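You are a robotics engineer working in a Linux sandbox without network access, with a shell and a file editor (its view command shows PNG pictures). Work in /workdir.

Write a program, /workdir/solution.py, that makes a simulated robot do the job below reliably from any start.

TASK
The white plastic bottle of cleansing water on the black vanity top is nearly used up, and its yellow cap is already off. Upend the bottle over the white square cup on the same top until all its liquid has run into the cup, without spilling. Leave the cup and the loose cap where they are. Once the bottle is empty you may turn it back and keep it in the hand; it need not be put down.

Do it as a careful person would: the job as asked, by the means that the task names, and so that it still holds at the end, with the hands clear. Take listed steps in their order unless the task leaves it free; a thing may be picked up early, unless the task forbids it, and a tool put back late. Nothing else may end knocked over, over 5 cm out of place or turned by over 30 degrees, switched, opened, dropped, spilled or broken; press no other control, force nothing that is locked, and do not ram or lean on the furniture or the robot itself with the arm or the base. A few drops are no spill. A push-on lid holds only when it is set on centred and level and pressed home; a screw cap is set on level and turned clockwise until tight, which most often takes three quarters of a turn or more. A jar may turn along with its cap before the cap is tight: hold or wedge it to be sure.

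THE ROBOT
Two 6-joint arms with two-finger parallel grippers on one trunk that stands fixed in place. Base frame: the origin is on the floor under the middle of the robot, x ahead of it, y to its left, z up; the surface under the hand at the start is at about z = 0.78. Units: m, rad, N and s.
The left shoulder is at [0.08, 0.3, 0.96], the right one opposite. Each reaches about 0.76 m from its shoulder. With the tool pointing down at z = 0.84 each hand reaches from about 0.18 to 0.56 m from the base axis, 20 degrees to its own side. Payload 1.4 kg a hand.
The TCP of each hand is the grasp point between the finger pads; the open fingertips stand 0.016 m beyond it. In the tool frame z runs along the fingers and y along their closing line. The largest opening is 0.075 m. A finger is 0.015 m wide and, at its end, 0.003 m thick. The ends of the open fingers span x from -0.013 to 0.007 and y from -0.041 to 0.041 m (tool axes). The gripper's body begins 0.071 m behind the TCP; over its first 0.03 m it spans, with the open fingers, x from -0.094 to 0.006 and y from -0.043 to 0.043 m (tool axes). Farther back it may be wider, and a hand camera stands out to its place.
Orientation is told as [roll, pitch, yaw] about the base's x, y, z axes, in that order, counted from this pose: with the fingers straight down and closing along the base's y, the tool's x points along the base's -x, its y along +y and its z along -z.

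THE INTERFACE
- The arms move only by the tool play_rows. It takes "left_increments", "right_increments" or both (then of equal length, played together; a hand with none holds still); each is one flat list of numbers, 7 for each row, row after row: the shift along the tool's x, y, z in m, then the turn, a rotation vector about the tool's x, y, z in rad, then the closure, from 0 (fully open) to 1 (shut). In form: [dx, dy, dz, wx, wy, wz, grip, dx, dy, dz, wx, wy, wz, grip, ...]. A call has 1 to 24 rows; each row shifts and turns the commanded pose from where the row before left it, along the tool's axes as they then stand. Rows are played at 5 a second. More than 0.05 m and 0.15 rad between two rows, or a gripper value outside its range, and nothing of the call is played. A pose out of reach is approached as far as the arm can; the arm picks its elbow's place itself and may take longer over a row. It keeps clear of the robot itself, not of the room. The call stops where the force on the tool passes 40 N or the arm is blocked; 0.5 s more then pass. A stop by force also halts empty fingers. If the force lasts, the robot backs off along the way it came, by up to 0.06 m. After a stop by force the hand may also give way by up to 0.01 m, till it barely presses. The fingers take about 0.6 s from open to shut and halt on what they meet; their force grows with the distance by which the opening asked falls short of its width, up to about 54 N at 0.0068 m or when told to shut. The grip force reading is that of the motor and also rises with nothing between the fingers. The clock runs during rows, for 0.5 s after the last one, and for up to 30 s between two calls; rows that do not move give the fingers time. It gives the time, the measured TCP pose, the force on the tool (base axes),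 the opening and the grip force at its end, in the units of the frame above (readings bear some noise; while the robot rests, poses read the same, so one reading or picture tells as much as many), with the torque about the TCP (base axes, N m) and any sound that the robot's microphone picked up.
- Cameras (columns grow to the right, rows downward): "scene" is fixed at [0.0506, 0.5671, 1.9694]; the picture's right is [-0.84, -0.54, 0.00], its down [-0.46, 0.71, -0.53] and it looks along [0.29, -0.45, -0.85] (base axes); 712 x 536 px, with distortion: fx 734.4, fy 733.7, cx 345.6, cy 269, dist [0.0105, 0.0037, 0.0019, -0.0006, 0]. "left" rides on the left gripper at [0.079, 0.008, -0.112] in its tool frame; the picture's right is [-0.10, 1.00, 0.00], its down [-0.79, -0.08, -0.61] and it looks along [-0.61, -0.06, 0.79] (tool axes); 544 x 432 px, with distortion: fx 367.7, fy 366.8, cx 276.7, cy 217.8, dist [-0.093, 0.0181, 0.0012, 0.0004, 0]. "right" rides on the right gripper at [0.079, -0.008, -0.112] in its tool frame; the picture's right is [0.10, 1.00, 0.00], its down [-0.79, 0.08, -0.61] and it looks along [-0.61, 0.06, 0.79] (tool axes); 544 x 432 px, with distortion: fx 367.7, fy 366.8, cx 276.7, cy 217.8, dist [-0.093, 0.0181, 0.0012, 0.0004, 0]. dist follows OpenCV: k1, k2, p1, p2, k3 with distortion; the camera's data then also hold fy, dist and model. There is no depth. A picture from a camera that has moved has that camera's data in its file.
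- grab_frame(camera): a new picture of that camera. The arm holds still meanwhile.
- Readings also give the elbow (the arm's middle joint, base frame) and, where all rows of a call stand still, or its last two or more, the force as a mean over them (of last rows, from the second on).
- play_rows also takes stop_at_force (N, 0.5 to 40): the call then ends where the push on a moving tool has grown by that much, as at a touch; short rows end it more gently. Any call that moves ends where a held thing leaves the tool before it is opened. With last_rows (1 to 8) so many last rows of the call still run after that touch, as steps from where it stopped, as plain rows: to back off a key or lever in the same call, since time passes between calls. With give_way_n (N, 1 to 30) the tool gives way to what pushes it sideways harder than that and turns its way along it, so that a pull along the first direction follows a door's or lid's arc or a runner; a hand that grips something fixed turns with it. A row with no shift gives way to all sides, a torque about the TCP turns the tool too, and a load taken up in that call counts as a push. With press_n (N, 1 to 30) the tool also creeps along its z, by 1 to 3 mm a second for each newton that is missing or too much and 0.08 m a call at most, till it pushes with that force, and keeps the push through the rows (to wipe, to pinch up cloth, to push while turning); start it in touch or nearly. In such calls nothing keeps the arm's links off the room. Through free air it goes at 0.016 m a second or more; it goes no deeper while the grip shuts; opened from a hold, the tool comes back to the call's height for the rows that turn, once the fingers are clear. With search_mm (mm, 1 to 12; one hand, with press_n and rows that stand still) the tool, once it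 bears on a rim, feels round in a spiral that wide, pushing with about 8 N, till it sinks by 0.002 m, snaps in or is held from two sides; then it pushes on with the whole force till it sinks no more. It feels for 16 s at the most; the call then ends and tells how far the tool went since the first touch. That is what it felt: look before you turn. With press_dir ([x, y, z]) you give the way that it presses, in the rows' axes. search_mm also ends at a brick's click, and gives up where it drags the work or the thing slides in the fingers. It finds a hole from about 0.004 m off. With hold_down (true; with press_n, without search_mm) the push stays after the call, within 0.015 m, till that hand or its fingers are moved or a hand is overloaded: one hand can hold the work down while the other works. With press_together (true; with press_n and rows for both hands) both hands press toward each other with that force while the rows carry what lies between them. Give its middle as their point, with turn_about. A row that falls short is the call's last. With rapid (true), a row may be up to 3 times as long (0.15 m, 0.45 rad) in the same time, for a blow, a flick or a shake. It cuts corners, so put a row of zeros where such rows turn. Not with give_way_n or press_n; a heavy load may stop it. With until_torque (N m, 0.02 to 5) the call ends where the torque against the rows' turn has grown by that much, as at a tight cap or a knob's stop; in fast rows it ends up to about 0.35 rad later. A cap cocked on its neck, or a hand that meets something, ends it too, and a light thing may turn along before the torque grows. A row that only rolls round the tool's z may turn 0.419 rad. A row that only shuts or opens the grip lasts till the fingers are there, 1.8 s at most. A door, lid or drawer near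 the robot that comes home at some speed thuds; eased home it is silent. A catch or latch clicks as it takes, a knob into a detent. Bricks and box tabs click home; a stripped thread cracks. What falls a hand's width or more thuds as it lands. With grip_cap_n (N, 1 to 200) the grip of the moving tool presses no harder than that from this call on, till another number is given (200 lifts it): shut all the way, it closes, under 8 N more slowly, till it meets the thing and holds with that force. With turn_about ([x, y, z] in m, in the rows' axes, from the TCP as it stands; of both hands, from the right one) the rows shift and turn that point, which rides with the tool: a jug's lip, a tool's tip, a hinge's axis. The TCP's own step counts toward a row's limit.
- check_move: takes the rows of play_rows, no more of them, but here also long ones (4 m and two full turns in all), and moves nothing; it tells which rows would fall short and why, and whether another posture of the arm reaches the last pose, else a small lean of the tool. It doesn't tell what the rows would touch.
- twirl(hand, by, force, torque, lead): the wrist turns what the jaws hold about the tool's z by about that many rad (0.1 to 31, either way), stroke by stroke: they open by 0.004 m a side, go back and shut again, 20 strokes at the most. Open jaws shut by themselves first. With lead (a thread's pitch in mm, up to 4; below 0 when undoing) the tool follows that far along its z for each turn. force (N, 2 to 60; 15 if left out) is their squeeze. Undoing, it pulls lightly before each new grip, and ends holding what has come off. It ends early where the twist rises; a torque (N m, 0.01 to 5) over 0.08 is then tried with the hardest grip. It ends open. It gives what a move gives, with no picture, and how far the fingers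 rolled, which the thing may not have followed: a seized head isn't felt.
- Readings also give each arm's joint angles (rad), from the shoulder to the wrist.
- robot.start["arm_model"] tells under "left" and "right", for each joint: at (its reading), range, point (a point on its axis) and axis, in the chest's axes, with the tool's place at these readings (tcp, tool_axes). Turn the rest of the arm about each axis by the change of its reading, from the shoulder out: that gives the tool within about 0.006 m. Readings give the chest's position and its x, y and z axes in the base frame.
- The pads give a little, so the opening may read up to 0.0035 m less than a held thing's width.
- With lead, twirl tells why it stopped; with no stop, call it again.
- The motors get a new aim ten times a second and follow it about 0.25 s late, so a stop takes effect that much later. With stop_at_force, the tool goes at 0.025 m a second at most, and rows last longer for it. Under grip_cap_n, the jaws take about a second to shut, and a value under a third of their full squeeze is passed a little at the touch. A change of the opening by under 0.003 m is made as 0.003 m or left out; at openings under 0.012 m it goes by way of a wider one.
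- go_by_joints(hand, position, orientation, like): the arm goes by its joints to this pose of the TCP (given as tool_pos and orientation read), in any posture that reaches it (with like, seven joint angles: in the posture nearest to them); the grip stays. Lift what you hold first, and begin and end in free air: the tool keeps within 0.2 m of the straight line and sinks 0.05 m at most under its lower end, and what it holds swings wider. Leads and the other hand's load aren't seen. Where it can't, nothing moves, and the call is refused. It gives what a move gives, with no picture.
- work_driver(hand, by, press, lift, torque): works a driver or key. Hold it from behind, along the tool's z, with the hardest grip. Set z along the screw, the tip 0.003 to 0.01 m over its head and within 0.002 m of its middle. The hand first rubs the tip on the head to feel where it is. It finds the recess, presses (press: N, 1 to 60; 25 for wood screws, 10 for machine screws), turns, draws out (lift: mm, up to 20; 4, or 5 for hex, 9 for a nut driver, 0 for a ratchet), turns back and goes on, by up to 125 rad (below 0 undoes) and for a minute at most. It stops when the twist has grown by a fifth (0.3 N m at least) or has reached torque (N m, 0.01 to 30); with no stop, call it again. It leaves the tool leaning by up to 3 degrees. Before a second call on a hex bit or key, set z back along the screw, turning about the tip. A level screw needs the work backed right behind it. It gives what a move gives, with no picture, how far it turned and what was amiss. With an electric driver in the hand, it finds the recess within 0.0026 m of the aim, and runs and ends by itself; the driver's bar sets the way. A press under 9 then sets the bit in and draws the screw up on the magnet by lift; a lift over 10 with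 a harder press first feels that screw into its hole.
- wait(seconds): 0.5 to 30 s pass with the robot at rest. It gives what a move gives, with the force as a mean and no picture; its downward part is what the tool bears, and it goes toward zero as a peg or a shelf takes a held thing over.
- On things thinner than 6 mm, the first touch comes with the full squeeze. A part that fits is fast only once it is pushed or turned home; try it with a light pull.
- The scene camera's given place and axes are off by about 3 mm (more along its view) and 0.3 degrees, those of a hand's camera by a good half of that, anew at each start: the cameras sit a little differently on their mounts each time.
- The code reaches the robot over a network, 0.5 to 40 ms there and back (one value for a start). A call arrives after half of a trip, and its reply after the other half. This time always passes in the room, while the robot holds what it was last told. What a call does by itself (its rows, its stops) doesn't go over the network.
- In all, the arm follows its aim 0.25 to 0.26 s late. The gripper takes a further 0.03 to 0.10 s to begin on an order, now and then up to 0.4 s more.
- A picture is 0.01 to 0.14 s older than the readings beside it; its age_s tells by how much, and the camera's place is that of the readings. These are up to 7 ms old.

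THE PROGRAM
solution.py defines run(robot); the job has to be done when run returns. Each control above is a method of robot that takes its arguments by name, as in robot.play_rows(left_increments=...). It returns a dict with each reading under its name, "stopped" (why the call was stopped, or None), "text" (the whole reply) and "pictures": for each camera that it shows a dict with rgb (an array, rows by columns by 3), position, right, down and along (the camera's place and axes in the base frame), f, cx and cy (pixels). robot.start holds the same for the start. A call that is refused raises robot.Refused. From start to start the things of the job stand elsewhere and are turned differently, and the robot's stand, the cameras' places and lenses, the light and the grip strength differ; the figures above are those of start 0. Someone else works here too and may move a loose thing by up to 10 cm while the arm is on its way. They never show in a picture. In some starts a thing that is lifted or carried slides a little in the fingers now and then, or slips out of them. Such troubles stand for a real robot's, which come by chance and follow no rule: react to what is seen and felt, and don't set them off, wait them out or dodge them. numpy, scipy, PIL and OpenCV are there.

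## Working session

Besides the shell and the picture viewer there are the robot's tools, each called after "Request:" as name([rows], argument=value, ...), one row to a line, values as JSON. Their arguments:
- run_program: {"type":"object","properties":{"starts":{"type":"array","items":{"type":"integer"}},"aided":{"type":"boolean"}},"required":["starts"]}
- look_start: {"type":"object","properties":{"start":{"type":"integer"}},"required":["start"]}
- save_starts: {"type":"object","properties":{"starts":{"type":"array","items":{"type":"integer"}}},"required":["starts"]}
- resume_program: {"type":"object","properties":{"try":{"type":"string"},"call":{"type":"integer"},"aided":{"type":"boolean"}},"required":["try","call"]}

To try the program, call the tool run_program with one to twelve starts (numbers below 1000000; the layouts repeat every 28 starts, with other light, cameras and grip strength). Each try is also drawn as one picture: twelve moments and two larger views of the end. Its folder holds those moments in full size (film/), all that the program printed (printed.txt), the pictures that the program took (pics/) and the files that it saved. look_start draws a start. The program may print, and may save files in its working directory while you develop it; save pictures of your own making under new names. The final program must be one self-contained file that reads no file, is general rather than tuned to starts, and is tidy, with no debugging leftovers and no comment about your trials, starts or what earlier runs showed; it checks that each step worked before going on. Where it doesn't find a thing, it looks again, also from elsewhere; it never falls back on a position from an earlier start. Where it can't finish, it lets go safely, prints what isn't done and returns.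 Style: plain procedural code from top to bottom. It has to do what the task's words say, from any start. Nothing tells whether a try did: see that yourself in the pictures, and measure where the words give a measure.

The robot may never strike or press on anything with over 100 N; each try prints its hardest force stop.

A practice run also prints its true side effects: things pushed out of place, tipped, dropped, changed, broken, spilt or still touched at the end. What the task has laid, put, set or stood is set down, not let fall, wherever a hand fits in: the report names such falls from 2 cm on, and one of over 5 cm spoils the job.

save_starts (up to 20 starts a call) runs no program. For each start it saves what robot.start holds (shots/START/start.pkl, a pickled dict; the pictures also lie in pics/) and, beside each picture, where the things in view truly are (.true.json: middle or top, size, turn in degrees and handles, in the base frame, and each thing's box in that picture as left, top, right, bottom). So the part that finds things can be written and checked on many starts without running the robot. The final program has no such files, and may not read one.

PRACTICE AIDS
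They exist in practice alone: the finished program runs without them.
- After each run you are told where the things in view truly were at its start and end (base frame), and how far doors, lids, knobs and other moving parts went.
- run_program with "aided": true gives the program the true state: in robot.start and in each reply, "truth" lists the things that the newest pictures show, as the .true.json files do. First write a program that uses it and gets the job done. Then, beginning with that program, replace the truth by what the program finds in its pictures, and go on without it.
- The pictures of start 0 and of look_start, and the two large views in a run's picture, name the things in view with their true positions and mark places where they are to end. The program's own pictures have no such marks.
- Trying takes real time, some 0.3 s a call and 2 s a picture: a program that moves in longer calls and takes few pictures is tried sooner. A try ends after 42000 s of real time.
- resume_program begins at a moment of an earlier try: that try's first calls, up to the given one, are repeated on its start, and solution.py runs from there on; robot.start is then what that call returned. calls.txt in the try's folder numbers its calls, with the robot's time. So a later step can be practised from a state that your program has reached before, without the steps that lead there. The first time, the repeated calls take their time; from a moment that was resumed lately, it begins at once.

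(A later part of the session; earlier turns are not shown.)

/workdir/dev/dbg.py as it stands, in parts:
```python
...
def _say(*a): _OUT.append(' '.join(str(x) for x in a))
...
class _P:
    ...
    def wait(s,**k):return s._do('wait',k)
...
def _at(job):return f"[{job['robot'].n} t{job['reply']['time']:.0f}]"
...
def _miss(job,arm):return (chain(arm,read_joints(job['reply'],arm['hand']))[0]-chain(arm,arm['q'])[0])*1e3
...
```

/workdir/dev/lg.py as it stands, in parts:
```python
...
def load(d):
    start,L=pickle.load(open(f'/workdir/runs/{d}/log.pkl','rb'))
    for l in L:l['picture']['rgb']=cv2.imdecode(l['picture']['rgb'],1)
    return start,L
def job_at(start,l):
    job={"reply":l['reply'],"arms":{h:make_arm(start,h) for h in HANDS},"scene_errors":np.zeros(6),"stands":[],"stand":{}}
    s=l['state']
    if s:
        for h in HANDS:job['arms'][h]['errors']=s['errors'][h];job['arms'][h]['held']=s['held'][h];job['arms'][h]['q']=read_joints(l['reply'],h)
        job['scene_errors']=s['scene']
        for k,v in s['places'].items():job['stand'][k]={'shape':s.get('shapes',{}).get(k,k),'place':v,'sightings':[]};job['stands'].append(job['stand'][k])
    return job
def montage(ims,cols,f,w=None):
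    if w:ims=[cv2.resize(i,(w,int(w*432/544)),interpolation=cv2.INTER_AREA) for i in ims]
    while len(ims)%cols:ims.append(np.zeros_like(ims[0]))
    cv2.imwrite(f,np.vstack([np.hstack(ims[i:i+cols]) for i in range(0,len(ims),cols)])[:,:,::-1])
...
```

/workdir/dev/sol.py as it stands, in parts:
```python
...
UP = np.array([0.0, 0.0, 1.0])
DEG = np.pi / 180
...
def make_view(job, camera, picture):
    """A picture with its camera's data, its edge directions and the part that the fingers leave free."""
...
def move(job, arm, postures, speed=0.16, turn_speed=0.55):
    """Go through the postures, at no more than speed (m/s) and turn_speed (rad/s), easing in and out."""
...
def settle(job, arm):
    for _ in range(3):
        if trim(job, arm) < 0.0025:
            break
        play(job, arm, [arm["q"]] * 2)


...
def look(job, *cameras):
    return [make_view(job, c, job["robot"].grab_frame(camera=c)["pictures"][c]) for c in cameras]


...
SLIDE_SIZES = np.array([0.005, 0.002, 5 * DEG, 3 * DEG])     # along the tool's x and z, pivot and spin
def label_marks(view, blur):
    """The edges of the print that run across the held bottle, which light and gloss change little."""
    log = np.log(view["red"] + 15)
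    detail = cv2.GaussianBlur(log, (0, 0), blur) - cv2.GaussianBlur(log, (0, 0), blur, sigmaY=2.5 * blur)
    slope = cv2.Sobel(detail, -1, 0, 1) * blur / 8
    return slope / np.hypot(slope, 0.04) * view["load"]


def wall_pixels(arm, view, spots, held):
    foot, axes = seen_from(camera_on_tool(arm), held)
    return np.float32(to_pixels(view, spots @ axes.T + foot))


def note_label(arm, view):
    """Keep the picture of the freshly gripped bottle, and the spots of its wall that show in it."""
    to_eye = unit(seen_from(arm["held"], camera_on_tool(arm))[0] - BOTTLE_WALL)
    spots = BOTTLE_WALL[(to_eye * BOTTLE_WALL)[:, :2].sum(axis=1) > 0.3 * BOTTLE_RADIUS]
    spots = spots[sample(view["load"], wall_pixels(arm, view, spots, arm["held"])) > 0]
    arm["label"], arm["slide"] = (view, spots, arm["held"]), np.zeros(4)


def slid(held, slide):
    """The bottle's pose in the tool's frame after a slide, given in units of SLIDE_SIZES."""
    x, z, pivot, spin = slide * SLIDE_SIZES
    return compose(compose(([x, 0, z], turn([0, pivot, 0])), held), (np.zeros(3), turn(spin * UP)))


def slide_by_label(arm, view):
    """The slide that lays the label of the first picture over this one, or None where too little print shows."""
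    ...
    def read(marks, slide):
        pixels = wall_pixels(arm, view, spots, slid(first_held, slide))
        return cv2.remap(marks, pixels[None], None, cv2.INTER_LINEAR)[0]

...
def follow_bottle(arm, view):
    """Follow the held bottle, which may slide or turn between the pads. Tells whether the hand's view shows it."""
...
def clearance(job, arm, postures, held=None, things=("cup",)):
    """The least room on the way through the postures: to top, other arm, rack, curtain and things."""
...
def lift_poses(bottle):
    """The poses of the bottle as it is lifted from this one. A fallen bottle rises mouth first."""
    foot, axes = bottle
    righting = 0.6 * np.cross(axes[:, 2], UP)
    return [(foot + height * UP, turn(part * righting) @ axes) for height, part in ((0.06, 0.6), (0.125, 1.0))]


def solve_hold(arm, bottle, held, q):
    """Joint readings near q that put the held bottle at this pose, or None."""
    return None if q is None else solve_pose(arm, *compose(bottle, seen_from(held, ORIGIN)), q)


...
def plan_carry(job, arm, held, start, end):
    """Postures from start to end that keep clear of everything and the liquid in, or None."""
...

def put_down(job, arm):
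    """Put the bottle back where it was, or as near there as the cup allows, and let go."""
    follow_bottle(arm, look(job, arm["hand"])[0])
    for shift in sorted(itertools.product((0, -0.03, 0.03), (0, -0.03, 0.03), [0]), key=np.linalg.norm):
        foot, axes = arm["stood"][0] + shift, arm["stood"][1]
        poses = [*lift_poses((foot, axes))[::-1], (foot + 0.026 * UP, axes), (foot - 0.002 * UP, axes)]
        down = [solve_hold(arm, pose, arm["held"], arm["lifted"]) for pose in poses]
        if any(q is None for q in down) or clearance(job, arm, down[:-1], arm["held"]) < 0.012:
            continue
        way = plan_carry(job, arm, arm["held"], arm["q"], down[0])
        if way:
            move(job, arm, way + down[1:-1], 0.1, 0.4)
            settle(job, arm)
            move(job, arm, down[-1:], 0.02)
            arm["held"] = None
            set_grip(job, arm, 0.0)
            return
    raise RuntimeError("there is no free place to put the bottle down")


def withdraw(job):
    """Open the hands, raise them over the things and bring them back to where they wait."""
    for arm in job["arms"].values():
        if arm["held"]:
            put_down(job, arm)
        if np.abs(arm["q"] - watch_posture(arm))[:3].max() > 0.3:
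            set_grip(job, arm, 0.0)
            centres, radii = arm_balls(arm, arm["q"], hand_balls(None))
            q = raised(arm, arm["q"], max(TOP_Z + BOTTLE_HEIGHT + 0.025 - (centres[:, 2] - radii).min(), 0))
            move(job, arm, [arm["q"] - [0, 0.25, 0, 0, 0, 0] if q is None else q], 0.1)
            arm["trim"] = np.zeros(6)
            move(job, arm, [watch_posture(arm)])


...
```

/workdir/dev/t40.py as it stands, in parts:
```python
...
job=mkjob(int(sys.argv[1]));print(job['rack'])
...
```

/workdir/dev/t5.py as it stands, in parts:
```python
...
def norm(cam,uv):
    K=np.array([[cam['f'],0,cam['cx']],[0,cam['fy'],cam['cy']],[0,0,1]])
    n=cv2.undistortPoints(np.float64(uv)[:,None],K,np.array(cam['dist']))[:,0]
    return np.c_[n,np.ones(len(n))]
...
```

```bash
cd /workdir; cp -r src src_v1; python - <<'E'
p='src/p7_steps.py';s=open(p).read()
a=s.index('def put_down');b=s.index('def withdraw')
s=s[:a]+'''def carry_back(job, arm):
    """Hold the bottle just over its old place, or as near there as the cup allows. Gives its pose at rest there."""
    for shift in sorted(itertools.product((0, -0.03, 0.03), (0, -0.03, 0.03), [0]), key=np.linalg.norm):
        foot, axes = arm["stood"][0] + shift, arm["stood"][1]
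        poses = [*lift_poses((foot, axes))[::-1], (foot + 0.026 * UP, axes)]
        down = [solve_hold(arm, pose, arm["held"], arm["lifted"]) for pose in poses]
        if any(q is None for q in down) or clearance(job, arm, down, arm["held"]) < 0.012:
            continue
        way = plan_carry(job, arm, arm["held"], arm["q"], down[0])
        if way:
            move(job, arm, way + down[1:], 0.1, 0.4)
            return foot, axes
    raise RuntimeError("there is no free place to put the bottle down")


def put_down(job, arm):
    """Put the bottle back on the top and let go."""
    follow_bottle(arm, look(job, arm["hand"])[0])
    foot, axes = carry_back(job, arm)
    settle(job, arm)
    for height, speed in ((0.012, 0.04), (-0.002, 0.02)):
        follow_bottle(arm, look(job, arm["hand"])[0])
        q = solve_hold(arm, (foot + height * UP, axes), arm["held"], arm["q"])
        if q is None:
            raise RuntimeError("the hand can't bring the bottle down to the top")
        move(job, arm, [q], speed)
    arm["held"] = None
    set_grip(job, arm, 0.0)


'''+s[b:]
open(p,'w').write(s)
E
cat > dev/x8.py <<'E'

def _true(job,tag):
    look(job,'scene');b=_S['bottle'];_say('PD',tag,_at(job),np.array(b['centre'])*1e3,'tilt',b.get('tilt'),'yaw',b.get('yaw'))
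_sg=set_grip
def set_grip(job,arm,closure,**o):
    on=_S.get('pd') and arm['grip']>.5 and closure==0 and arm['hand']==_S['pd']
    if on:_true(job,'before open');_say('PD miss',_miss(job,arm),job['reply'][arm['hand']+'_wrist_force'])
    _sg(job,arm,closure,**o)
    if on:_true(job,'after open')
def extra(job):
    for arm in job['arms'].values():
        if arm['held']:
            h=arm['hand'];R=[]
            for _ in range(5):
                job['reply']=job['robot'].wait(seconds=.5);R.append(np.r_[job['reply'][h+'_tool_pos'],job['reply'][h+'_orientation']])
            _say('PD jitter',np.ptp(R,axis=0)*1e3,'w',job['reply'][h+'_gripper_width'],'q',arm['q']/DEG)
            _S['pd']=h;_say('PD stood',arm['stood'][0]*1e3,'true0',_S['b0'])
            withdraw(job);_true(job,'end')
_ft=find_things
def find_things(job):
    _S.setdefault('b0',(np.array(_S['bottle']['centre'])*1e3,_S['bottle'].get('yaw')));_ft(job)
E
./mk.sh; cat dev/sol.py dev/dbg.py dev/x8.py > solution.py; python -c "import solution"; cat sm.py
```

```text
import sys,re,glob,numpy as np
for d in sorted(glob.glob(f'/workdir/runs/{int(sys.argv[1]):03d}_*'),key=lambda d:int(d.split('start')[-1])):
    try:T=open(d+'/out.txt').read().replace('array','')
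    except Exception:print(d,'no out');continue
    T=re.sub(' +',' ',T);L=T.split('\n');o=[]
    rel=[];lips=[];last=''
    for l in L:
        if 'GRASP' in l or 'POUR' in l or l.startswith('!!') or 'Trouble' in l or 'SLID' in l or 'Error' in l or 'Not done' in l:o.append(l[:150])
        m=re.search(r'H tilt (\d+) lip \[(.*?)\].*slid (\[.*?\] \S+)(?:.*TRUE (\S+) rel \[(.*?)\])?',l)
        if m:
            last=f"end tilt {m[1]}/{m[4]} slid {m[3]}"
            if int(m[1])>85:
                lips.append([float(x) for x in m[2].split()])
                if m[5]:rel.append([float(x) for x in m[5].split()])
    np.set_printoptions(precision=0,suppress=True)
    print(d.split('_')[-1],' ; '.join(o),'|',last,*( ['rel',np.min(rel,0),np.max(rel,0)] if rel else []))
```

Request:
run_program(starts=[105,110,111,112,113,114], aided=true)

```text
start 105: the program ran to its end; ended at 240 s after 166 calls; force stops 0; side effects: none; picture: runs/034_start105/film.png
truly, at the start (base frame, m): micellar water bottle middle [0.544, -0.107, 0.846], turned -44.0 degrees; square cup middle [0.601, 0.049, 0.826], turned 148.0 degrees; blush palette lid middle [0.504, -0.275, 0.662], turned to -0.0 degrees (shut 0.0, open 130.0); wide vanity drawer middle [0.572, -0.357, 0.682], slid to 0.024 (shut 0.0, open 0.281); contour palette lid middle [0.513, -0.425, 0.662], turned to -0.0 degrees (shut 0.0, open 130.0); glass plate middle [0.657, -0.509, 0.782], turned -88.0 degrees; water jug middle [0.56, 0.66, 0.83], turned -70.0 degrees; lid middle [0.74, -0.09, 0.789], turned -90.0 degrees; top vanity drawer middle [0.592, -0.018, 0.653], slid to 0.0 (shut 0.0, open 0.281); rinsing bowl middle [0.385, 0.735, 0.825], turned -90.0 degrees
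truly, at the end (base frame, m): micellar water bottle middle [0.533, -0.104, 0.847], turned -55.0 degrees; square cup middle [0.601, 0.049, 0.826], turned 148.0 degrees
truly, parts that move: blush palette lid turns from 0 (shut) to 130 (open) degrees: -0 at the start, -0 to -0 on the way, -0 at the end; wide vanity drawer slides from 0 (shut) to 281 (open) mm: 24 at the start, 24 to 24 on the way, 24 at the end; contour palette lid turns from 0 (shut) to 130 (open) degrees: -0 at the start, -0 to -0 on the way, -0 at the end; top vanity drawer slides from 0 (shut) to 281 (open) mm: 0 at the start, 0 to 0 on the way, 0 at the end; palette lid turns from 0 (shut) to 130 (open) degrees: -0 at the start, -0 to -0 on the way, -0 at the end; lash case lid turns from 0 (shut) to 100 (open) degrees: -0 at the start, -0 to -0 on the way, -0 at the end; trinket box lid turns from 0 (shut) to 95 (open) degrees: -0 at the start, -0 to -0 on the way, -0 at the end
Trouble: the bottle has slid to the edge of the pads|Done: the bottle was upended over the cup and has drained.

start 110: the program ran to its end; ended at 146 s after 105 calls; force stops 0; side effects: none; picture: runs/034_start110/film.png
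truly, at the start (base frame, m): micellar water bottle middle [0.45, 0.061, 0.846], turned -130.0 degrees; square cup middle [0.635, 0.134, 0.826], turned -6.0 degrees; wide vanity drawer middle [0.472, -0.257, 0.682], slid to 0.024 (shut 0.0, open 0.281); glass plate middle [0.557, -0.409, 0.782], turned -88.0 degrees; contour palette lid middle [0.413, -0.325, 0.662], turned to -0.0 degrees (shut 0.0, open 130.0); contour palette middle [0.413, -0.325, 0.653], turned -99.0 degrees; blush palette lid middle [0.404, -0.175, 0.662], turned to -0.0 degrees (shut 0.0, open 130.0); blush palette middle [0.404, -0.175, 0.653], turned -84.0 degrees; top vanity drawer middle [0.492, 0.082, 0.653], slid to 0.0 (shut 0.0, open 0.281); foundation cap middle [0.742, 0.208, 0.911], turned -90.0 degrees; foundation bottle middle [0.742, 0.208, 0.862], turned -90.0 degrees; mirror colour key middle [0.747, -0.37, 0.789], slid to -0.0 (shut 0.0, open 0.002); concealer tube cap middle [0.746, 0.156, 0.913], turned -90.0 degrees; mirror power key middle [0.747, -0.406, 0.789], slid to -0.0 (shut 0.0, open 0.002); lid middle [0.64, 0.01, 0.789], turned -90.0 degrees; mirror dimmer key middle [0.747, -0.442, 0.789], slid to -0.0 (shut 0.0, open 0.002)
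truly, at the end (base frame, m): micellar water bottle middle [0.453, 0.061, 0.847], turned -130.0 degrees; square cup middle [0.635, 0.134, 0.826], turned -6.0 degrees; glass plate middle [0.557, -0.409, 0.782], turned -88.0 degrees
truly, parts that move: wide vanity drawer slides from 0 (shut) to 281 (open) mm: 24 at the start, 24 to 24 on the way, 24 at the end; contour palette lid turns from 0 (shut) to 130 (open) degrees: -0 at the start, -0 to -0 on the way, -0 at the end; blush palette lid turns from 0 (shut) to 130 (open) degrees: -0 at the start, -0 to -0 on the way, -0 at the end; top vanity drawer slides from 0 (shut) to 281 (open) mm: 0 at the start, 0 to 0 on the way, 0 at the end; mirror colour key slides from 0 (shut) to 2 (open) mm: -0 at the start, -0 to -0 on the way, -0 at the end; mirror power key slides from 0 (shut) to 2 (open) mm: -0 at the start, -0 to -0 on the way, -0 at the end; mirror dimmer key slides from 0 (shut) to 2 (open) mm: -0 at the start, -0 to -0 on the way, -0 at the end; end vanity drawer slides from 0 (shut) to 281 (open) mm: 0 at the start, 0 to 0 on the way, 0 at the end
Done: the bottle was upended over the cup and has drained.

start 111: the program ran to its end; ended at 154 s after 112 calls; force stops 0; side effects: none; picture: runs/034_start111/film.png
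truly, at the start (base frame, m): micellar water bottle middle [0.586, -0.01, 0.846], turned -53.0 degrees; square cup middle [0.479, 0.044, 0.826], turned -69.0 degrees; wide vanity drawer middle [0.522, -0.307, 0.682], slid to 0.024 (shut 0.0, open 0.281); blush palette lid middle [0.454, -0.225, 0.662], turned to -0.0 degrees (shut 0.0, open 130.0); contour palette lid middle [0.463, -0.375, 0.662], turned to -0.0 degrees (shut 0.0, open 130.0); glass plate middle [0.607, -0.459, 0.782], turned -88.0 degrees; top vanity drawer middle [0.542, 0.032, 0.653], slid to 0.0 (shut 0.0, open 0.281); lid middle [0.69, -0.04, 0.789], turned -90.0 degrees; foundation bottle middle [0.792, 0.158, 0.862], turned -90.0 degrees; wedge perfume bottle middle [0.817, -0.232, 0.822], turned -90.0 degrees; cuticle oil cap middle [0.816, -0.191, 0.864], turned -90.0 degrees; cuticle oil bottle middle [0.816, -0.191, 0.834], turned -90.0 degrees; water jug middle [0.51, 0.71, 0.83], turned -70.0 degrees; serum cap middle [0.79, -0.089, 0.906], turned -90.0 degrees; serum bottle middle [0.79, -0.089, 0.857], turned -90.0 degrees; lash case lid middle [0.817, -0.149, 0.818], turned to -0.0 degrees (shut 0.0, open 100.0)
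truly, at the end (base frame, m): micellar water bottle middle [0.586, -0.011, 0.847], turned -57.0 degrees; square cup middle [0.479, 0.044, 0.826], turned -69.0 degrees
truly, parts that move: wide vanity drawer slides from 0 (shut) to 281 (open) mm: 24 at the start, 24 to 24 on the way, 24 at the end; blush palette lid turns from 0 (shut) to 130 (open) degrees: -0 at the start, -0 to -0 on the way, -0 at the end; contour palette lid turns from 0 (shut) to 130 (open) degrees: -0 at the start, -0 to -0 on the way, -0 at the end; top vanity drawer slides from 0 (shut) to 281 (open) mm: 0 at the start, 0 to 0 on the way, 0 at the end; lash case lid turns from 0 (shut) to 100 (open) degrees: -0 at the start, -0 to -0 on the way, -0 at the end; mirror colour key slides from 0 (shut) to 2 (open) mm: -0 at the start, -0 to -0 on the way, -0 at the end; mirror power key slides from 0 (shut) to 2 (open) mm: -0 at the start, -0 to -0 on the way, -0 at the end; trinket box lid turns from 0 (shut) to 95 (open) degrees: -0 at the start, -0 to -0 on the way, -0 at the end
Done: the bottle was upended over the cup and has drained.

start 112: the program ran to its end; ended at 154 s after 106 calls; force stops 0; side effects: none; picture: runs/034_start112/film.png
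truly, at the start (base frame, m): micellar water bottle middle [0.531, -0.07, 0.846], turned -112.0 degrees; square cup middle [0.473, 0.081, 0.826], turned -72.0 degrees; wide vanity drawer middle [0.522, -0.307, 0.682], slid to 0.024 (shut 0.0, open 0.281); blush palette lid middle [0.454, -0.225, 0.662], turned to -0.0 degrees (shut 0.0, open 130.0); contour palette lid middle [0.463, -0.375, 0.662], turned to -0.0 degrees (shut 0.0, open 130.0); glass plate middle [0.607, -0.459, 0.782], turned -88.0 degrees; top vanity drawer middle [0.542, 0.032, 0.653], slid to 0.0 (shut 0.0, open 0.281); lid middle [0.69, -0.04, 0.789], turned -90.0 degrees; foundation cap middle [0.792, 0.158, 0.911], turned -90.0 degrees; foundation bottle middle [0.792, 0.158, 0.862], turned -90.0 degrees; wedge perfume bottle middle [0.817, -0.232, 0.822], turned -90.0 degrees; cuticle oil cap middle [0.816, -0.191, 0.864], turned -90.0 degrees; cuticle oil bottle middle [0.816, -0.191, 0.834], turned -90.0 degrees; concealer tube cap middle [0.796, 0.106, 0.913], turned -90.0 degrees; serum cap middle [0.79, -0.089, 0.906], turned -90.0 degrees; serum bottle middle [0.79, -0.089, 0.857], turned -90.0 degrees
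truly, at the end (base frame, m): micellar water bottle middle [0.533, -0.072, 0.847], turned -112.0 degrees; square cup middle [0.473, 0.081, 0.826], turned -72.0 degrees
truly, parts that move: wide vanity drawer slides from 0 (shut) to 281 (open) mm: 24 at the start, 24 to 24 on the way, 24 at the end; blush palette lid turns from 0 (shut) to 130 (open) degrees: -0 at the start, -0 to -0 on the way, -0 at the end; contour palette lid turns from 0 (shut) to 130 (open) degrees: -0 at the start, -0 to -0 on the way, -0 at the end; top vanity drawer slides from 0 (shut) to 281 (open) mm: 0 at the start, 0 to 0 on the way, 0 at the end; mirror colour key slides from 0 (shut) to 2 (open) mm: -0 at the start, -0 to -0 on the way, -0 at the end; mirror power key slides from 0 (shut) to 2 (open) mm: -0 at the start, -0 to -0 on the way, -0 at the end; end vanity drawer slides from 0 (shut) to 281 (open) mm: 0 at the start, 0 to 0 on the way, 0 at the end; trinket box lid turns from 0 (shut) to 95 (open) degrees: -0 at the start, -0 to -0 on the way, -0 at the end
Done: the bottle was upended over the cup and has drained.

start 113: the program ran to its end; ended at 152 s after 105 calls; force stops 0; side effects: none; picture: runs/034_start113/film.png
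truly, at the start (base frame, m): micellar water bottle middle [0.453, -0.162, 0.846], turned 126.0 degrees; square cup middle [0.458, 0.054, 0.826], turned 123.0 degrees; blush palette lid middle [0.454, -0.275, 0.662], turned to -0.0 degrees (shut 0.0, open 130.0); wide vanity drawer middle [0.522, -0.357, 0.682], slid to 0.024 (shut 0.0, open 0.281); contour palette lid middle [0.463, -0.425, 0.662], turned to -0.0 degrees (shut 0.0, open 130.0); glass plate middle [0.607, -0.509, 0.782], turned -88.0 degrees; lid middle [0.69, -0.09, 0.789], turned -90.0 degrees; water jug middle [0.51, 0.66, 0.83], turned -70.0 degrees; top vanity drawer middle [0.542, -0.018, 0.653], slid to 0.0 (shut 0.0, open 0.281); cuticle oil cap middle [0.816, -0.241, 0.864], turned -90.0 degrees; wedge perfume bottle middle [0.817, -0.282, 0.822], turned -90.0 degrees; cuticle oil bottle middle [0.816, -0.241, 0.834], turned -90.0 degrees; lash case lid middle [0.817, -0.199, 0.818], turned to -0.0 degrees (shut 0.0, open 100.0); lash case middle [0.817, -0.199, 0.806], turned -90.0 degrees; mirror colour key middle [0.797, -0.47, 0.789], slid to -0.0 (shut 0.0, open 0.002); rinsing bowl middle [0.335, 0.735, 0.825], turned -90.0 degrees
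truly, at the end (base frame, m): micellar water bottle middle [0.453, -0.162, 0.847], turned 126.0 degrees; square cup middle [0.458, 0.054, 0.826], turned 123.0 degrees; blush palette lid middle [0.454, -0.275, 0.662], turned to -0.0 degrees (shut 0.0, open 130.0)
truly, parts that move: blush palette lid turns from 0 (shut) to 130 (open) degrees: -0 at the start, -0 to -0 on the way, -0 at the end; wide vanity drawer slides from 0 (shut) to 281 (open) mm: 24 at the start, 24 to 24 on the way, 24 at the end; contour palette lid turns from 0 (shut) to 130 (open) degrees: -0 at the start, -0 to -0 on the way, -0 at the end; top vanity drawer slides from 0 (shut) to 281 (open) mm: 0 at the start, 0 to 0 on the way, 0 at the end; lash case lid turns from 0 (shut) to 100 (open) degrees: -0 at the start, -0 to -0 on the way, -0 at the end; mirror colour key slides from 0 (shut) to 2 (open) mm: -0 at the start, -0 to -0 on the way, -0 at the end; trinket box lid turns from 0 (shut) to 95 (open) degrees: -0 at the start, -0 to -0 on the way, -0 at the end; second vanity drawer slides from 0 (shut) to 281 (open) mm: 0 at the start, 0 to 0 on the way, 0 at the end
Done: the bottle was upended over the cup and has drained.

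start 114: the program ran to its end; ended at 145 s after 103 calls; force stops 0; side effects: none; picture: runs/034_start114/film.png
truly, at the start (base frame, m): micellar water bottle middle [0.62, -0.068, 0.846], turned -66.0 degrees; square cup middle [0.535, 0.054, 0.826], turned -164.0 degrees; contour palette lid middle [0.463, -0.325, 0.662], turned to -0.0 degrees (shut 0.0, open 130.0); wide vanity drawer middle [0.522, -0.257, 0.682], slid to 0.024 (shut 0.0, open 0.281); glass plate middle [0.607, -0.409, 0.782], turned -88.0 degrees; blush palette lid middle [0.454, -0.175, 0.662], turned to -0.0 degrees (shut 0.0, open 130.0); top vanity drawer middle [0.542, 0.082, 0.653], slid to 0.0 (shut 0.0, open 0.281); foundation cap middle [0.792, 0.208, 0.911], turned -90.0 degrees; foundation bottle middle [0.792, 0.208, 0.862], turned -90.0 degrees; end vanity drawer middle [0.548, -0.624, 0.682], slid to 0.0 (shut 0.0, open 0.281); mirror colour key middle [0.797, -0.37, 0.789], slid to -0.0 (shut 0.0, open 0.002); lid middle [0.69, 0.01, 0.789], turned -90.0 degrees; mirror power key middle [0.797, -0.406, 0.789], slid to -0.0 (shut 0.0, open 0.002); concealer tube cap middle [0.796, 0.156, 0.913], turned -90.0 degrees; mirror dimmer key middle [0.797, -0.442, 0.789], slid to -0.0 (shut 0.0, open 0.002); concealer tube middle [0.796, 0.126, 0.866], turned -90.0 degrees
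truly, at the end (base frame, m): micellar water bottle middle [0.619, -0.063, 0.846], turned -66.0 degrees; square cup middle [0.535, 0.054, 0.826], turned -164.0 degrees
truly, parts that move: contour palette lid turns from 0 (shut) to 130 (open) degrees: -0 at the start, -0 to -0 on the way, -0 at the end; wide vanity drawer slides from 0 (shut) to 281 (open) mm: 24 at the start, 24 to 24 on the way, 24 at the end; blush palette lid turns from 0 (shut) to 130 (open) degrees: -0 at the start, -0 to -0 on the way, -0 at the end; top vanity drawer slides from 0 (shut) to 281 (open) mm: 0 at the start, 0 to 0 on the way, 0 at the end; end vanity drawer slides from 0 (shut) to 281 (open) mm: 0 at the start, 0 to 0 on the way, 0 at the end; mirror colour key slides from 0 (shut) to 2 (open) mm: -0 at the start, -0 to -0 on the way, -0 at the end; mirror power key slides from 0 (shut) to 2 (open) mm: -0 at the start, -0 to -0 on the way, -0 at the end; mirror dimmer key slides from 0 (shut) to 2 (open) mm: -0 at the start, -0 to -0 on the way, -0 at the end
Done: the bottle was upended over the cup and has drained.
```

```bash
cd /workdir; python sm.py 34 | cut -c1-600; for d in runs/034_*; do echo $d; grep -h "^PD" $d/out.txt | tr -s ' ' | cut -c1-170; done
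```

```text
start105 [21 t25] GRASP left 0 20 6.1 ; [45 t64] H tilt 0 lip [ -72.8 -158.5 137.5] miss 11.1 slid [11.9 4.8] -1.4 fit 1.00 w 46.1 SLID TRUE 0 rel [-1.5 -0.5 2.6] ; !! carry_to_cup RuntimeError('the bottle has slid to the edge of the pads') ; PRINT Trouble: the bottle has slid to the edge of the pads ; [51 t69] H tilt 2 lip [ -48.7 -167.1 55.6] miss 3.6 slid [11.8 6.9] 0.7 fit 1.00 w 44.8 SLID TRUE 2 rel [-0.9 1.3 2.2] ; !!TRUE MOVE bottle call 27 [ 544. -110. 850.] [ 544. -110. 846.] 0 ; [79 t107] GRASP left 0 20 6.1 ; [110 t159] POUR [ 54. 22.9 -43.2 0. ] [ 54. 78.5 -114. 0. ] 17 ; [125 t180
start110 [21 t25] GRASP left -30 20 7.9 ; [49 t70] POUR [ 46. -22.9 53.3 0. ] [ 35. -78.5 114. 0.8] 16 ; !!TRUE MOVE bottle call 52 [452. 61. 852.] [453. 61. 847.] 0 | end tilt 1/1 slid [0. 0.] -0.0 rel [-1. -1.  1.] [0. 3. 3.]
start111 [21 t25] GRASP right 20 20 5.6 ; [52 t71] H tilt 61 lip [-18. -0.5 134.2] miss 4.6 slid [ 3.3 -0.3] -5.1 fit 1.00 w 44.9 SLID TRUE 60 rel [-1.4 1.4 2.3] ; [57 t76] POUR [ 62. -22.9 43.2 0. ] [ 62. -78.5 114. 0. ] 17 ; [98 t135] H tilt 10 lip [ 96.2 -69.6 151.7] miss 2.1 slid [3.5 0.7] -9.7 fit 1.00 w 44.9 SLID TRUE 9 rel [ 2.5 -3.4 -0.6] | end tilt 0/0 slid [3.5 0.7] -9.7 rel [-0. -2.  3.] [2. 1. 6.]
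start112 [21 t25] GRASP right -15 20 5.6 ; [48 t70] POUR [ 62. 22.9 -33. 0. ] [ 62. 78.5 -114. 0. ] 18 | end tilt 0/1 slid [0. 0.] -0.0 rel [-0. -4.  4.] [3. 1. 7.]
start113 [21 t25] GRASP left 0 20 5.6 ; [48 t71] POUR [ 62. 22.9 -33. 0. ] [ 62. 78.5 -114. 0. ] 18 | end tilt 0/0 slid [-0. 0.] -0.0 rel [-3. -1. -0.] [-1.  1.  1.]
start114 [21 t25] GRASP right 0 20 5.8 ; [50 t71] POUR [ 54. 22.9 -43.2 0. ] [ 54. 78.5 -114. 0. ] 17 | end tilt 0/0 slid [ 0. -0.] -0.1 rel [-2. -2.  4.] [-0. -0.  4.]
runs/034_start105
PD jitter [0. 0. 0.1 0. 0. 0. ] w 0.0448 q [40.5 35.9 82.8 -8.6 90.7 4.7]
PD stood [ 543.7 -110.6 780.6] true0 (array([ 544., -107., 846.]), -44.0)
PD before open [160 t229] [ 541. -111. 848.] tilt 10 yaw -56.0
PD miss [-0.9 0.1 2.8] [-2.2, 1.9, 1.1]
PD after open [162 t231] [ 531. -103. 847.] tilt 1 yaw -55.0
PD end [166 t240] [ 533. -104. 847.] tilt 0 yaw -55.0
runs/034_start110
PD jitter [0. 0. 0. 0. 0. 0.] w 0.0456 q [ 18.8 6.6 122.7 -11.8 49.3 -18.9]
PD stood [449.4 60.6 779.8] true0 (array([450., 61., 846.]), -130.0)
PD before open [99 t137] [452. 61. 852.] tilt 1 yaw -130.0
PD miss [ 1.9 -0.7 7. ] [1.6, 0.6, 2.2]
PD after open [101 t139] [453. 61. 847.] tilt 0 yaw -130.0
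PD end [105 t146] [453. 61. 847.] tilt 0 yaw -130.0
runs/034_start111
PD jitter [0. 0. 0. 0. 0. 0.] w 0.0449 q [ 23.8 31.9 89.4 -9.7 67.7 -11.7]
PD stood [587.9 -10. 779.3] true0 (array([586., -10., 846.]), -53.0)
PD before open [106 t144] [586. -11. 850.] tilt 0 yaw -57.0
PD miss [-0.3 -0.5 4.6] [0.5, 0.1, 2.0]
PD after open [108 t146] [586. -12. 847.] tilt 1 yaw -57.0
PD end [112 t154] [586. -11. 847.] tilt 0 yaw -57.0
runs/034_start112
PD jitter [0. 0. 0. 0. 0. 0.] w 0.0465 q [ 31.5 13.3 116.1 -20.6 107.4 4. ]
PD stood [532.7 -74. 779.4] true0 (array([531., -70., 846.]), -112.0)
PD before open [100 t144] [533. -72. 849.] tilt 0 yaw -112.0
PD miss [0.2 0.4 3. ] [-0.2, -0.9, 3.0]
PD after open [102 t146] [533. -72. 847.] tilt 0 yaw -112.0
PD end [106 t154] [533. -72. 847.] tilt 0 yaw -112.0
runs/034_start113
PD jitter [0. 0. 0. 0. 0. 0.] w 0.0462 q [ 48.3 30.7 91.6 -10.9 87.6 5.5]
PD stood [ 454.7 -163. 780.6] true0 (array([ 453., -162., 846.]), 126.0)
PD before open [99 t140] [ 453. -162. 847.] tilt 0 yaw 126.0
PD miss [-1. -0.6 1.4] [-0.2, 0.7, 1.6]
PD after open [101 t143] [ 453. -162. 847.] tilt 0 yaw 126.0
PD end [105 t152] [ 453. -162. 847.] tilt 0 yaw 126.0
runs/034_start114
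PD jitter [0. 0. 0. 0. 0. 0.] w 0.0461 q [ 23.2 27.6 95.9 -16.9 90.3 0.2]
PD stood [621. -68.2 779.8] true0 (array([620., -68., 846.]), -66.0)
PD before open [97 t135] [619. -63. 847.] tilt 0 yaw -66.0
PD miss [-0.1 2. 2.2] [-0.3, 0.9, 3.4]
PD after open [99 t137] [619. -63. 846.] tilt 0 yaw -66.0
PD end [103 t145] [619. -63. 846.] tilt 0 yaw -66.0
```

```bash
cd /workdir; grep -h " H tilt\|^PD\|UNSEEN" runs/034_start105/out.txt | tr -s ' ' | cut -c1-170 | tail -32; echo; grep -h " H tilt\|^PD\|UNSEEN" runs/034_start111/out.txt | tr -s ' ' | cut -c1-170 | awk 'NR<5 || NR>16'; cat dev/t56.py
```

```text
[45 t64] H tilt 0 lip [ -72.8 -158.5 137.5] miss 11.1 slid [11.9 4.8] -1.4 fit 1.00 w 46.1 SLID TRUE 0 rel [-1.5 -0.5 2.6]
[46 t64] H tilt 0 lip [ -72.8 -158.5 137.5] miss 11.1 slid [11.9 4.8] -1.4 fit 1.00 w 46.1 TRUE 0 rel [-1.5 -0.5 2.6]
[51 t69] H tilt 2 lip [ -48.7 -167.1 55.6] miss 3.6 slid [11.8 6.9] 0.7 fit 1.00 w 44.8 SLID TRUE 2 rel [-0.9 1.3 2.2]
[53 t71] H tilt 1 lip [ -69.3 -155.5 52.2] miss 5.9 slid [11.8 6.8] 0.5 fit 1.00 w 44.8 TRUE 1 rel [-0.5 0.9 1.3]
[103 t150] H tilt 1 lip [ -52.2 -167. 152.9] miss 5.3 slid [0. 0.] 0.1 fit 1.00 w 45.0 TRUE 1 rel [-1.8 -0.3 2.1]
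[110 t159] H tilt 66 lip [ -0.7 13. 135.6] miss 1.0 slid [0. 0.] 0.1 fit 1.00 w 45.0 TRUE 65 rel [-0.8 4.3 2.8]
[113 t165] H tilt 66 lip [ 0.5 14.5 63. ] miss 7.1 slid [0. 0.] 0.1 fit 1.00 w 45.0 TRUE 65 rel [-1.4 4.9 1.1]
[116 t168] H tilt 72 lip [ 0.4 14.2 53.7] miss 3.4 slid [0. 0.] 0.1 fit 1.00 w 45.0 TRUE 71 rel [-1.7 2.6 0.2]
[119 t171] H tilt 79 lip [ 3.5 14.4 40.3] miss 1.8 slid [0. 0.] 0.1 fit 1.00 w 45.0 TRUE 78 rel [-1. 4.4 1.7]
[122 t174] H tilt 85 lip [ 4.8 12.7 31.3] miss 2.5 slid [0. 0.] 0.1 fit 1.00 w 45.0 TRUE 84 rel [-1.1 1.3 2.4]
[125 t180] H tilt 132 lip [12.1 7.9 23.3] miss 1.5 slid [-4.1 -0.2] 7.9 fit 1.00 w 44.8 SLID TRUE 130 rel [-2.2 -1.3 5. ]
[128 t182] H tilt 136 lip [ 6.9 6.1 32.1] miss 1.5 slid [-4.1 -0.2] 7.9 fit 1.00 w 44.8 TRUE 135 rel [-2.9 -2.2 4.6]
[131 t185] H tilt 142 lip [ 5. 7.4 32.8] miss 3.1 slid [-4.1 -0.2] 7.9 fit 1.00 w 44.8 TRUE 141 rel [-3.7 -2. 3.1]
[134 t187] H tilt 146 lip [ 3.5 6. 40. ] miss 1.2 slid [-4.1 -0.2] 7.9 fit 1.00 w 44.8 TRUE 145 rel [-3.7 -2.4 4.4]
[137 t190] H tilt 152 lip [ 4.4 6. 47.3] miss 1.7 slid [-4.1 -0.2] 7.9 fit 1.00 w 44.8 TRUE 150 rel [-4.1 -2.5 4.5]
[140 t193] H tilt 157 lip [ 1.7 6.3 51.3] miss 1.5 slid [-4.1 -0.2] 7.9 fit 1.00 w 44.8 TRUE 156 rel [-4.2 -2.3 4. ]
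[142 t201] H tilt 157 lip [ 1.7 6.3 51.3] miss 1.5 slid [-4.1 -0.2] 7.9 fit 1.00 w 44.8 TRUE 156 rel [-4.2 -2.3 4. ]
PD jitter [0. 0. 0.1 0. 0. 0. ] w 0.0448 q [40.5 35.9 82.8 -8.6 90.7 4.7]
PD stood [ 543.7 -110.6 780.6] true0 (array([ 544., -107., 846.]), -44.0)
[151 t219] H tilt 8 lip [ -45.6 -171.5 159.3] miss 1.2 slid [-4.1 -0.2] 7.9 fit 0.00 w 44.8 TRUE 17 rel [-2. -0.6 0.4]
[156 t225] H tilt 0 lip [ -55.2 -170.4 56.4] miss 4.2 slid [-4.1 -0.2] 7.9 fit 0.00 w 44.8 TRUE 10 rel [-1.1 -0.3 -0.5]
[158 t227] H tilt 0 lip [ -64.6 -171.4 51.4] miss 4.8 slid [-4.1 -0.2] 7.9 fit 0.00 w 44.8 TRUE 10 rel [-1.6 0.2 -0.5]
PD before open [160 t229] [ 541. -111. 848.] tilt 10 yaw -56.0
PD miss [-0.9 0.1 2.8] [-2.2, 1.9, 1.1]
PD after open [162 t231] [ 531. -103. 847.] tilt 1 yaw -55.0
PD end [166 t240] [ 533. -104. 847.] tilt 0 yaw -55.0

[45 t63] H tilt 1 lip [119. -54.2 153.5] miss 6.5 slid [-0. 0.] 0.0 fit 1.00 w 45.3 TRUE 1 rel [ 2. -0.1 0.7]
[52 t71] H tilt 61 lip [-18. -0.5 134.2] miss 4.6 slid [ 3.3 -0.3] -5.1 fit 1.00 w 44.9 SLID TRUE 60 rel [-1.4 1.4 2.3]
[57 t76] H tilt 66 lip [-13.3 4.8 136.8] miss 2.0 slid [ 3.3 -0.4] -5.2 fit 1.00 w 44.9 TRUE 66 rel [-1.6 -0.1 2.4]
[60 t80] H tilt 66 lip [-11.7 6.3 58.6] miss 4.0 slid [ 3.2 -0.1] -5.0 fit 1.00 w 44.9 TRUE 66 rel [-2. 0.4 1.4]
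[98 t135] H tilt 10 lip [ 96.2 -69.6 151.7] miss 2.1 slid [3.5 0.7] -9.7 fit 1.00 w 44.9 SLID TRUE 9 rel [ 2.5 -3.4 -0.6]
[102 t140] H tilt 0 lip [117.6 -59.7 56.9] miss 2.4 slid [3.5 0.7] -9.7 fit 1.00 w 44.9 TRUE 1 rel [ 1.3 0. -1. ]
[104 t142] H tilt 0 lip [119.2 -58.8 48.4] miss 3.3 slid [3.5 0.7] -9.7 fit 1.00 w 44.9 TRUE 0 rel [ 0.3 -1.2 -2.6]
PD before open [106 t144] [586. -11. 850.] tilt 0 yaw -57.0
PD miss [-0.3 -0.5 4.6] [0.5, 0.1, 2.0]
PD after open [108 t146] [586. -12. 847.] tilt 1 yaw -57.0
PD end [112 t154] [586. -11. 847.] tilt 0 yaw -57.0
import sys;sys.path.insert(0,'/workdir/dev')
from lg import *
start,L=load(sys.argv[1]);k=int(sys.argv[2])
ims=[]
for l in L[-k:]:
    if l['camera']!='scene':
        im=np.ascontiguousarray(l['picture']['rgb'][::-1,::-1]).copy();t=l['truth']['bottle']
        cv2.putText(im,f"{l['n']} {l['camera']} {t.get('tilt') if t else ''}",(5,20),0,.7,(255,255,0),2);ims.append(im)
montage(ims,3,'/workdir/pics/v.png')
```

```bash
cd /workdir; cat dev/lg.py; cat > dev/t60.py <<'E'
import sys;sys.path.insert(0,'/workdir/dev')
from lg import *
start,L=load('034_start105')
print([(l['n'],l['camera']) for l in L[-40:]])
ims=[]
for l in L:
    if l['camera']=='left' and l['n'] in (98,99,100,101,142,151,156,158):
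        im=np.ascontiguousarray(l['picture']['rgb'][::-1,::-1]).copy();t=l['truth']['bottle']
        cv2.putText(im,f"{l['n']} {l['camera']} {t.get('tilt') if t else ''}",(5,20),0,.7,(255,255,0),2);ims.append(im)
montage(ims,3,'/workdir/pics/v.png')
E
python dev/t60.py
```

```text
import pickle,sys,cv2,numpy as np
sys.path.insert(0,'/workdir/dev')
from sol import *
def standing(p):return resting('cup',p)
def load(d):
    start,L=pickle.load(open(f'/workdir/runs/{d}/log.pkl','rb'))
    for l in L:l['picture']['rgb']=cv2.imdecode(l['picture']['rgb'],1)
    return start,L
def job_at(start,l):
    job={"reply":l['reply'],"arms":{h:make_arm(start,h) for h in HANDS},"scene_errors":np.zeros(6),"stands":[],"stand":{}}
    s=l['state']
    if s:
        for h in HANDS:job['arms'][h]['errors']=s['errors'][h];job['arms'][h]['held']=s['held'][h];job['arms'][h]['q']=read_joints(l['reply'],h)
        job['scene_errors']=s['scene']
        for k,v in s['places'].items():job['stand'][k]={'shape':s.get('shapes',{}).get(k,k),'place':v,'sightings':[]};job['stands'].append(job['stand'][k])
    return job
def montage(ims,cols,f,w=None):
    if w:ims=[cv2.resize(i,(w,int(w*432/544)),interpolation=cv2.INTER_AREA) for i in ims]
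    while len(ims)%cols:ims.append(np.zeros_like(ims[0]))
    cv2.imwrite(f,np.vstack([np.hstack(ims[i:i+cols]) for i in range(0,len(ims),cols)])[:,:,::-1])
def draw(im,view,name,pose,col=(0,255,0)):
    p,n=outline(view,name,pose,5.);px=to_pixels(view,p@pose[1].T+pose[0])
    for x,y in px:
        if 0<=x<im.shape[1] and 0<=y<im.shape[0]:im[int(y+.5)%im.shape[0],int(x+.5)%im.shape[1]]=col
[(86, 'left'), (87, 'right'), (88, 'scene'), (91, 'left'), (92, 'right'), (93, 'scene'), (98, 'left'), (101, 'left'), (102, 'right'), (103, 'scene'), (108, 'left'), (109, 'right'), (110, 'scene'), (112, 'left'), (113, 'right'), (115, 'left'), (116, 'right'), (118, 'left'), (119, 'right'), (121, 'left'), (122, 'right'), (124, 'left'), (125, 'right'), (127, 'left'), (128, 'right'), (130, 'left'), (131, 'right'), (133, 'left'), (134, 'right'), (136, 'left'), (137, 'right'), (139, 'left'), (140, 'right'), (142, 'left'), (151, 'left'), (156, 'left'), (158, 'left'), (160, 'scene'), (162, 'scene'), (166, 'scene')]
```

View /workdir/pics/v.png

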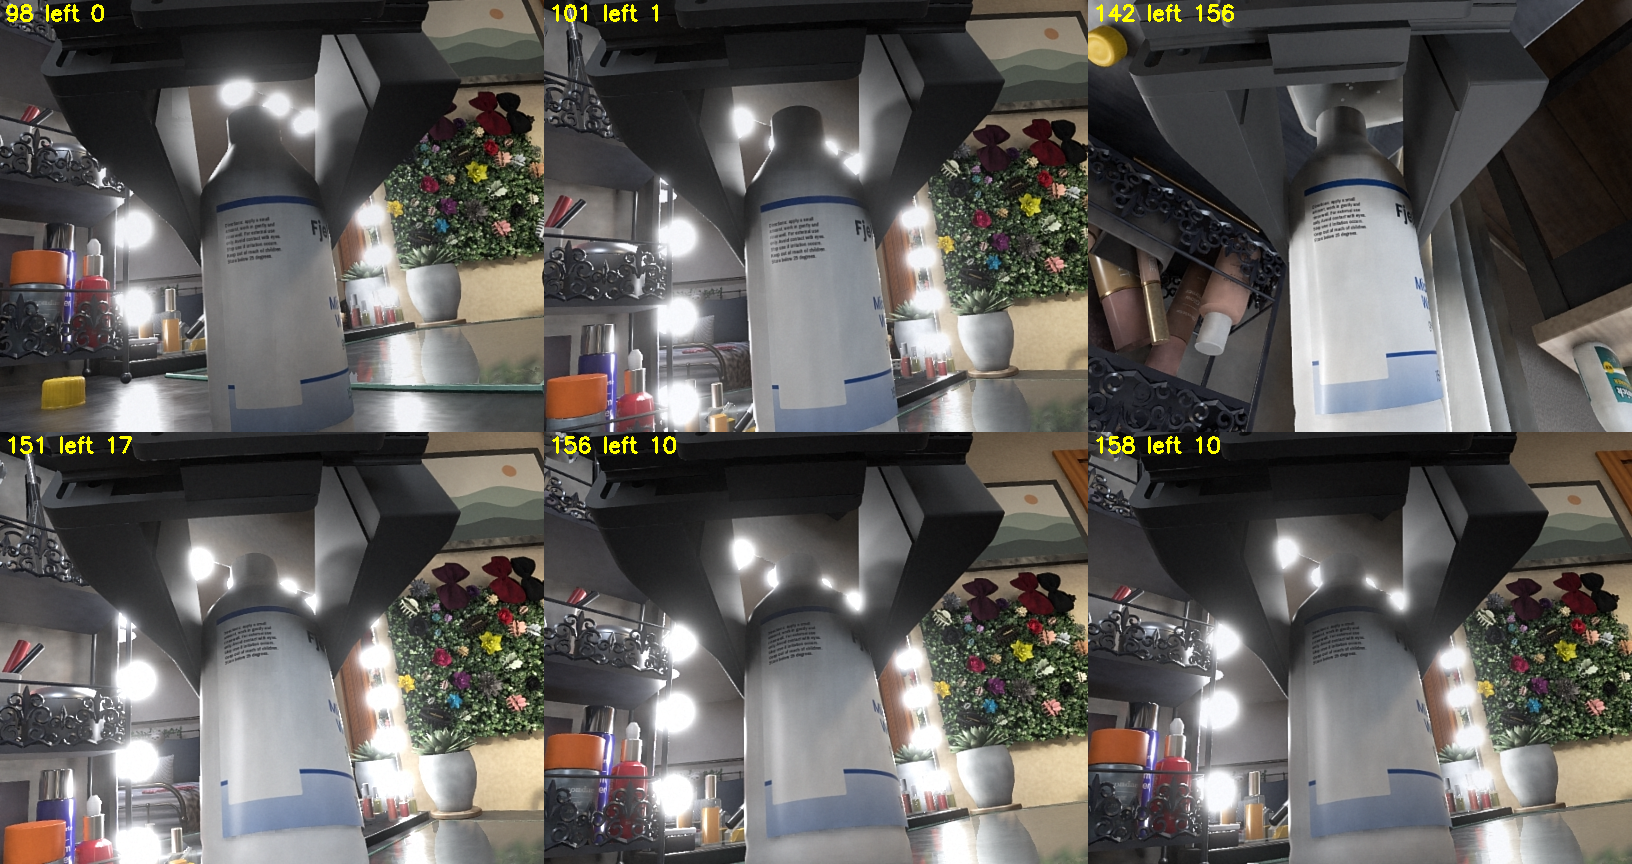

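```bash
cd /workdir; cat > dev/t61.py <<'E'
import sys,time;sys.path.insert(0,'/workdir/dev')
from lg import *
import sol
start,L=load('034_start105')
D={l['n']:l for l in L}
job=job_at(start,D[98]);arm=job['arms']['left'];note_label(arm,make_view(job,'left',D[98]['picture']))
label=arm['label']
for n in (142,151,156):
    job=job_at(start,D[n]);arm=job['arms']['left'];arm['label']=label;arm['slide']=np.array([-4.1/5,-.1,7.9/5,0])
    view=make_view(job,'left',D[n]['picture']);fv,spots,fh=label
    def read(marks,slide):return cv2.remap(marks,wall_pixels(arm,view,spots,slid(fh,slide))[None],None,cv2.INTER_LINEAR)[0]
    print(n,len(spots),slide_by_label(arm,view))
    for spin in (-4,-2,0,2,4):
      for z in (0,):
        guesses=[arm['slide']+[x,z,p,spin] for x in np.arange(-4,4.1,.25) for p in np.arange(-4,4.1,.5)]
        o=[]
        for blur in (4,2.5,1.3):
            first,now=read(label_marks(fv,blur),np.zeros(4)),label_marks(view,blur)
            m=lambda s:np.r_[read(now,s)-first,s-arm['slide']]
            origin=min(guesses,key=lambda s:np.linalg.norm(m(s)))-1
            best=origin+least_squares(lambda st:m(origin+st),np.ones(4),diff_step=.01).x;guesses=[best]
            o.append(f"{np.round(best*SLIDE_SIZES*[1e3,1e3,1/DEG,1/DEG],1)} {np.corrcoef(first,read(now,best))[0,1]:.2f}")
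        print('  ',spin,z,*o)
E
python dev/t61.py
```

```text
142 3702 [-0.80520139 -0.11544739  1.61947066 -0.02330018]
   -4 0 [-4.5 -0.   6.8 -1.7] 0.87 [-4.5 -0.2  6.9 -1.5] 0.86 [-4.2 -0.3  7.6 -1.6] 0.81
   -2 0 [-4.6  0.   6.7 -1.7] 0.87 [-4.5 -0.1  7.  -1.6] 0.86 [-4.2 -0.3  7.6 -1.6] 0.81
   0 0 [-4.3  0.2  7.7 -0.1] 0.86 [-4.3 -0.   7.5 -0.7] 0.86 [-4.1 -0.2  7.9 -0.7] 0.80
   2 0 [-4.3  0.5  8.   3.3] 0.84 [-4.1  0.1  8.1  1. ] 0.84 [-3.9 -0.1  8.4  0.8] 0.79
   4 0 [-4.3  0.8  8.4 10.1] 0.73 [-4.1  0.5  8.6  9.7] 0.66 [-3.6  0.2  9.4  9.5] 0.66
151 3702 None
   -4 0 [ -4.1   0.1  15.1 -11.3] 0.64 [ -3.9   0.1  15.3 -11.3] 0.57 [ -3.1  -0.6  16.9 -11.6] 0.50
   -2 0 [-4.2  0.3 15.1 -5.3] 0.67 [-4.2  0.3 15.1 -5.3] 0.59 [-3.2 -0.4 16.9 -6. ] 0.52
   0 0 [-4.2  0.5 15.2 -1.4] 0.68 [-4.1  0.5 15.6 -1.2] 0.63 [-3.4 -0.1 16.7 -1.9] 0.55
   2 0 [-4.3  0.7 15.2  2.8] 0.66 [-3.9  0.6 15.9  1.6] 0.62 [-3.3 -0.1 17.   1.1] 0.56
   4 0 [-1.9 -0.2 18.9 10.3] 0.51 [-1.4 -0.5 19.3  9.6] 0.50 [-0.9 -1.1 20.   9.2] 0.46
156 3702 None
   -4 0 [ -5.5   0.6  12.9 -11.7] 0.59 [ -4.6   0.6  14.6 -11.6] 0.54 [ -3.3  -0.4  16.6 -12. ] 0.47
   -2 0 [-5.4  0.7 13.3 -5.9] 0.60 [-4.7  0.9 14.7 -5.1] 0.57 [-3.8  0.  16.2 -5.4] 0.49
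   0 0 [-3.9  0.3 15.5 -0.9] 0.59 [-3.8  0.3 15.9 -1.2] 0.59 [-3.2 -0.3 17.  -1.6] 0.52
   2 0 [-3.2 -0.  16.5  4.5] 0.53 [-2.5 -0.1 17.7  3.3] 0.53 [-1.9 -0.8 18.7  2.9] 0.49
   4 0 [-1.3 -1.  18.8 10.4] 0.45 [-0.7 -1.  19.8  9.7] 0.44 [-0.2 -1.6 20.4  9.5] 0.41
```

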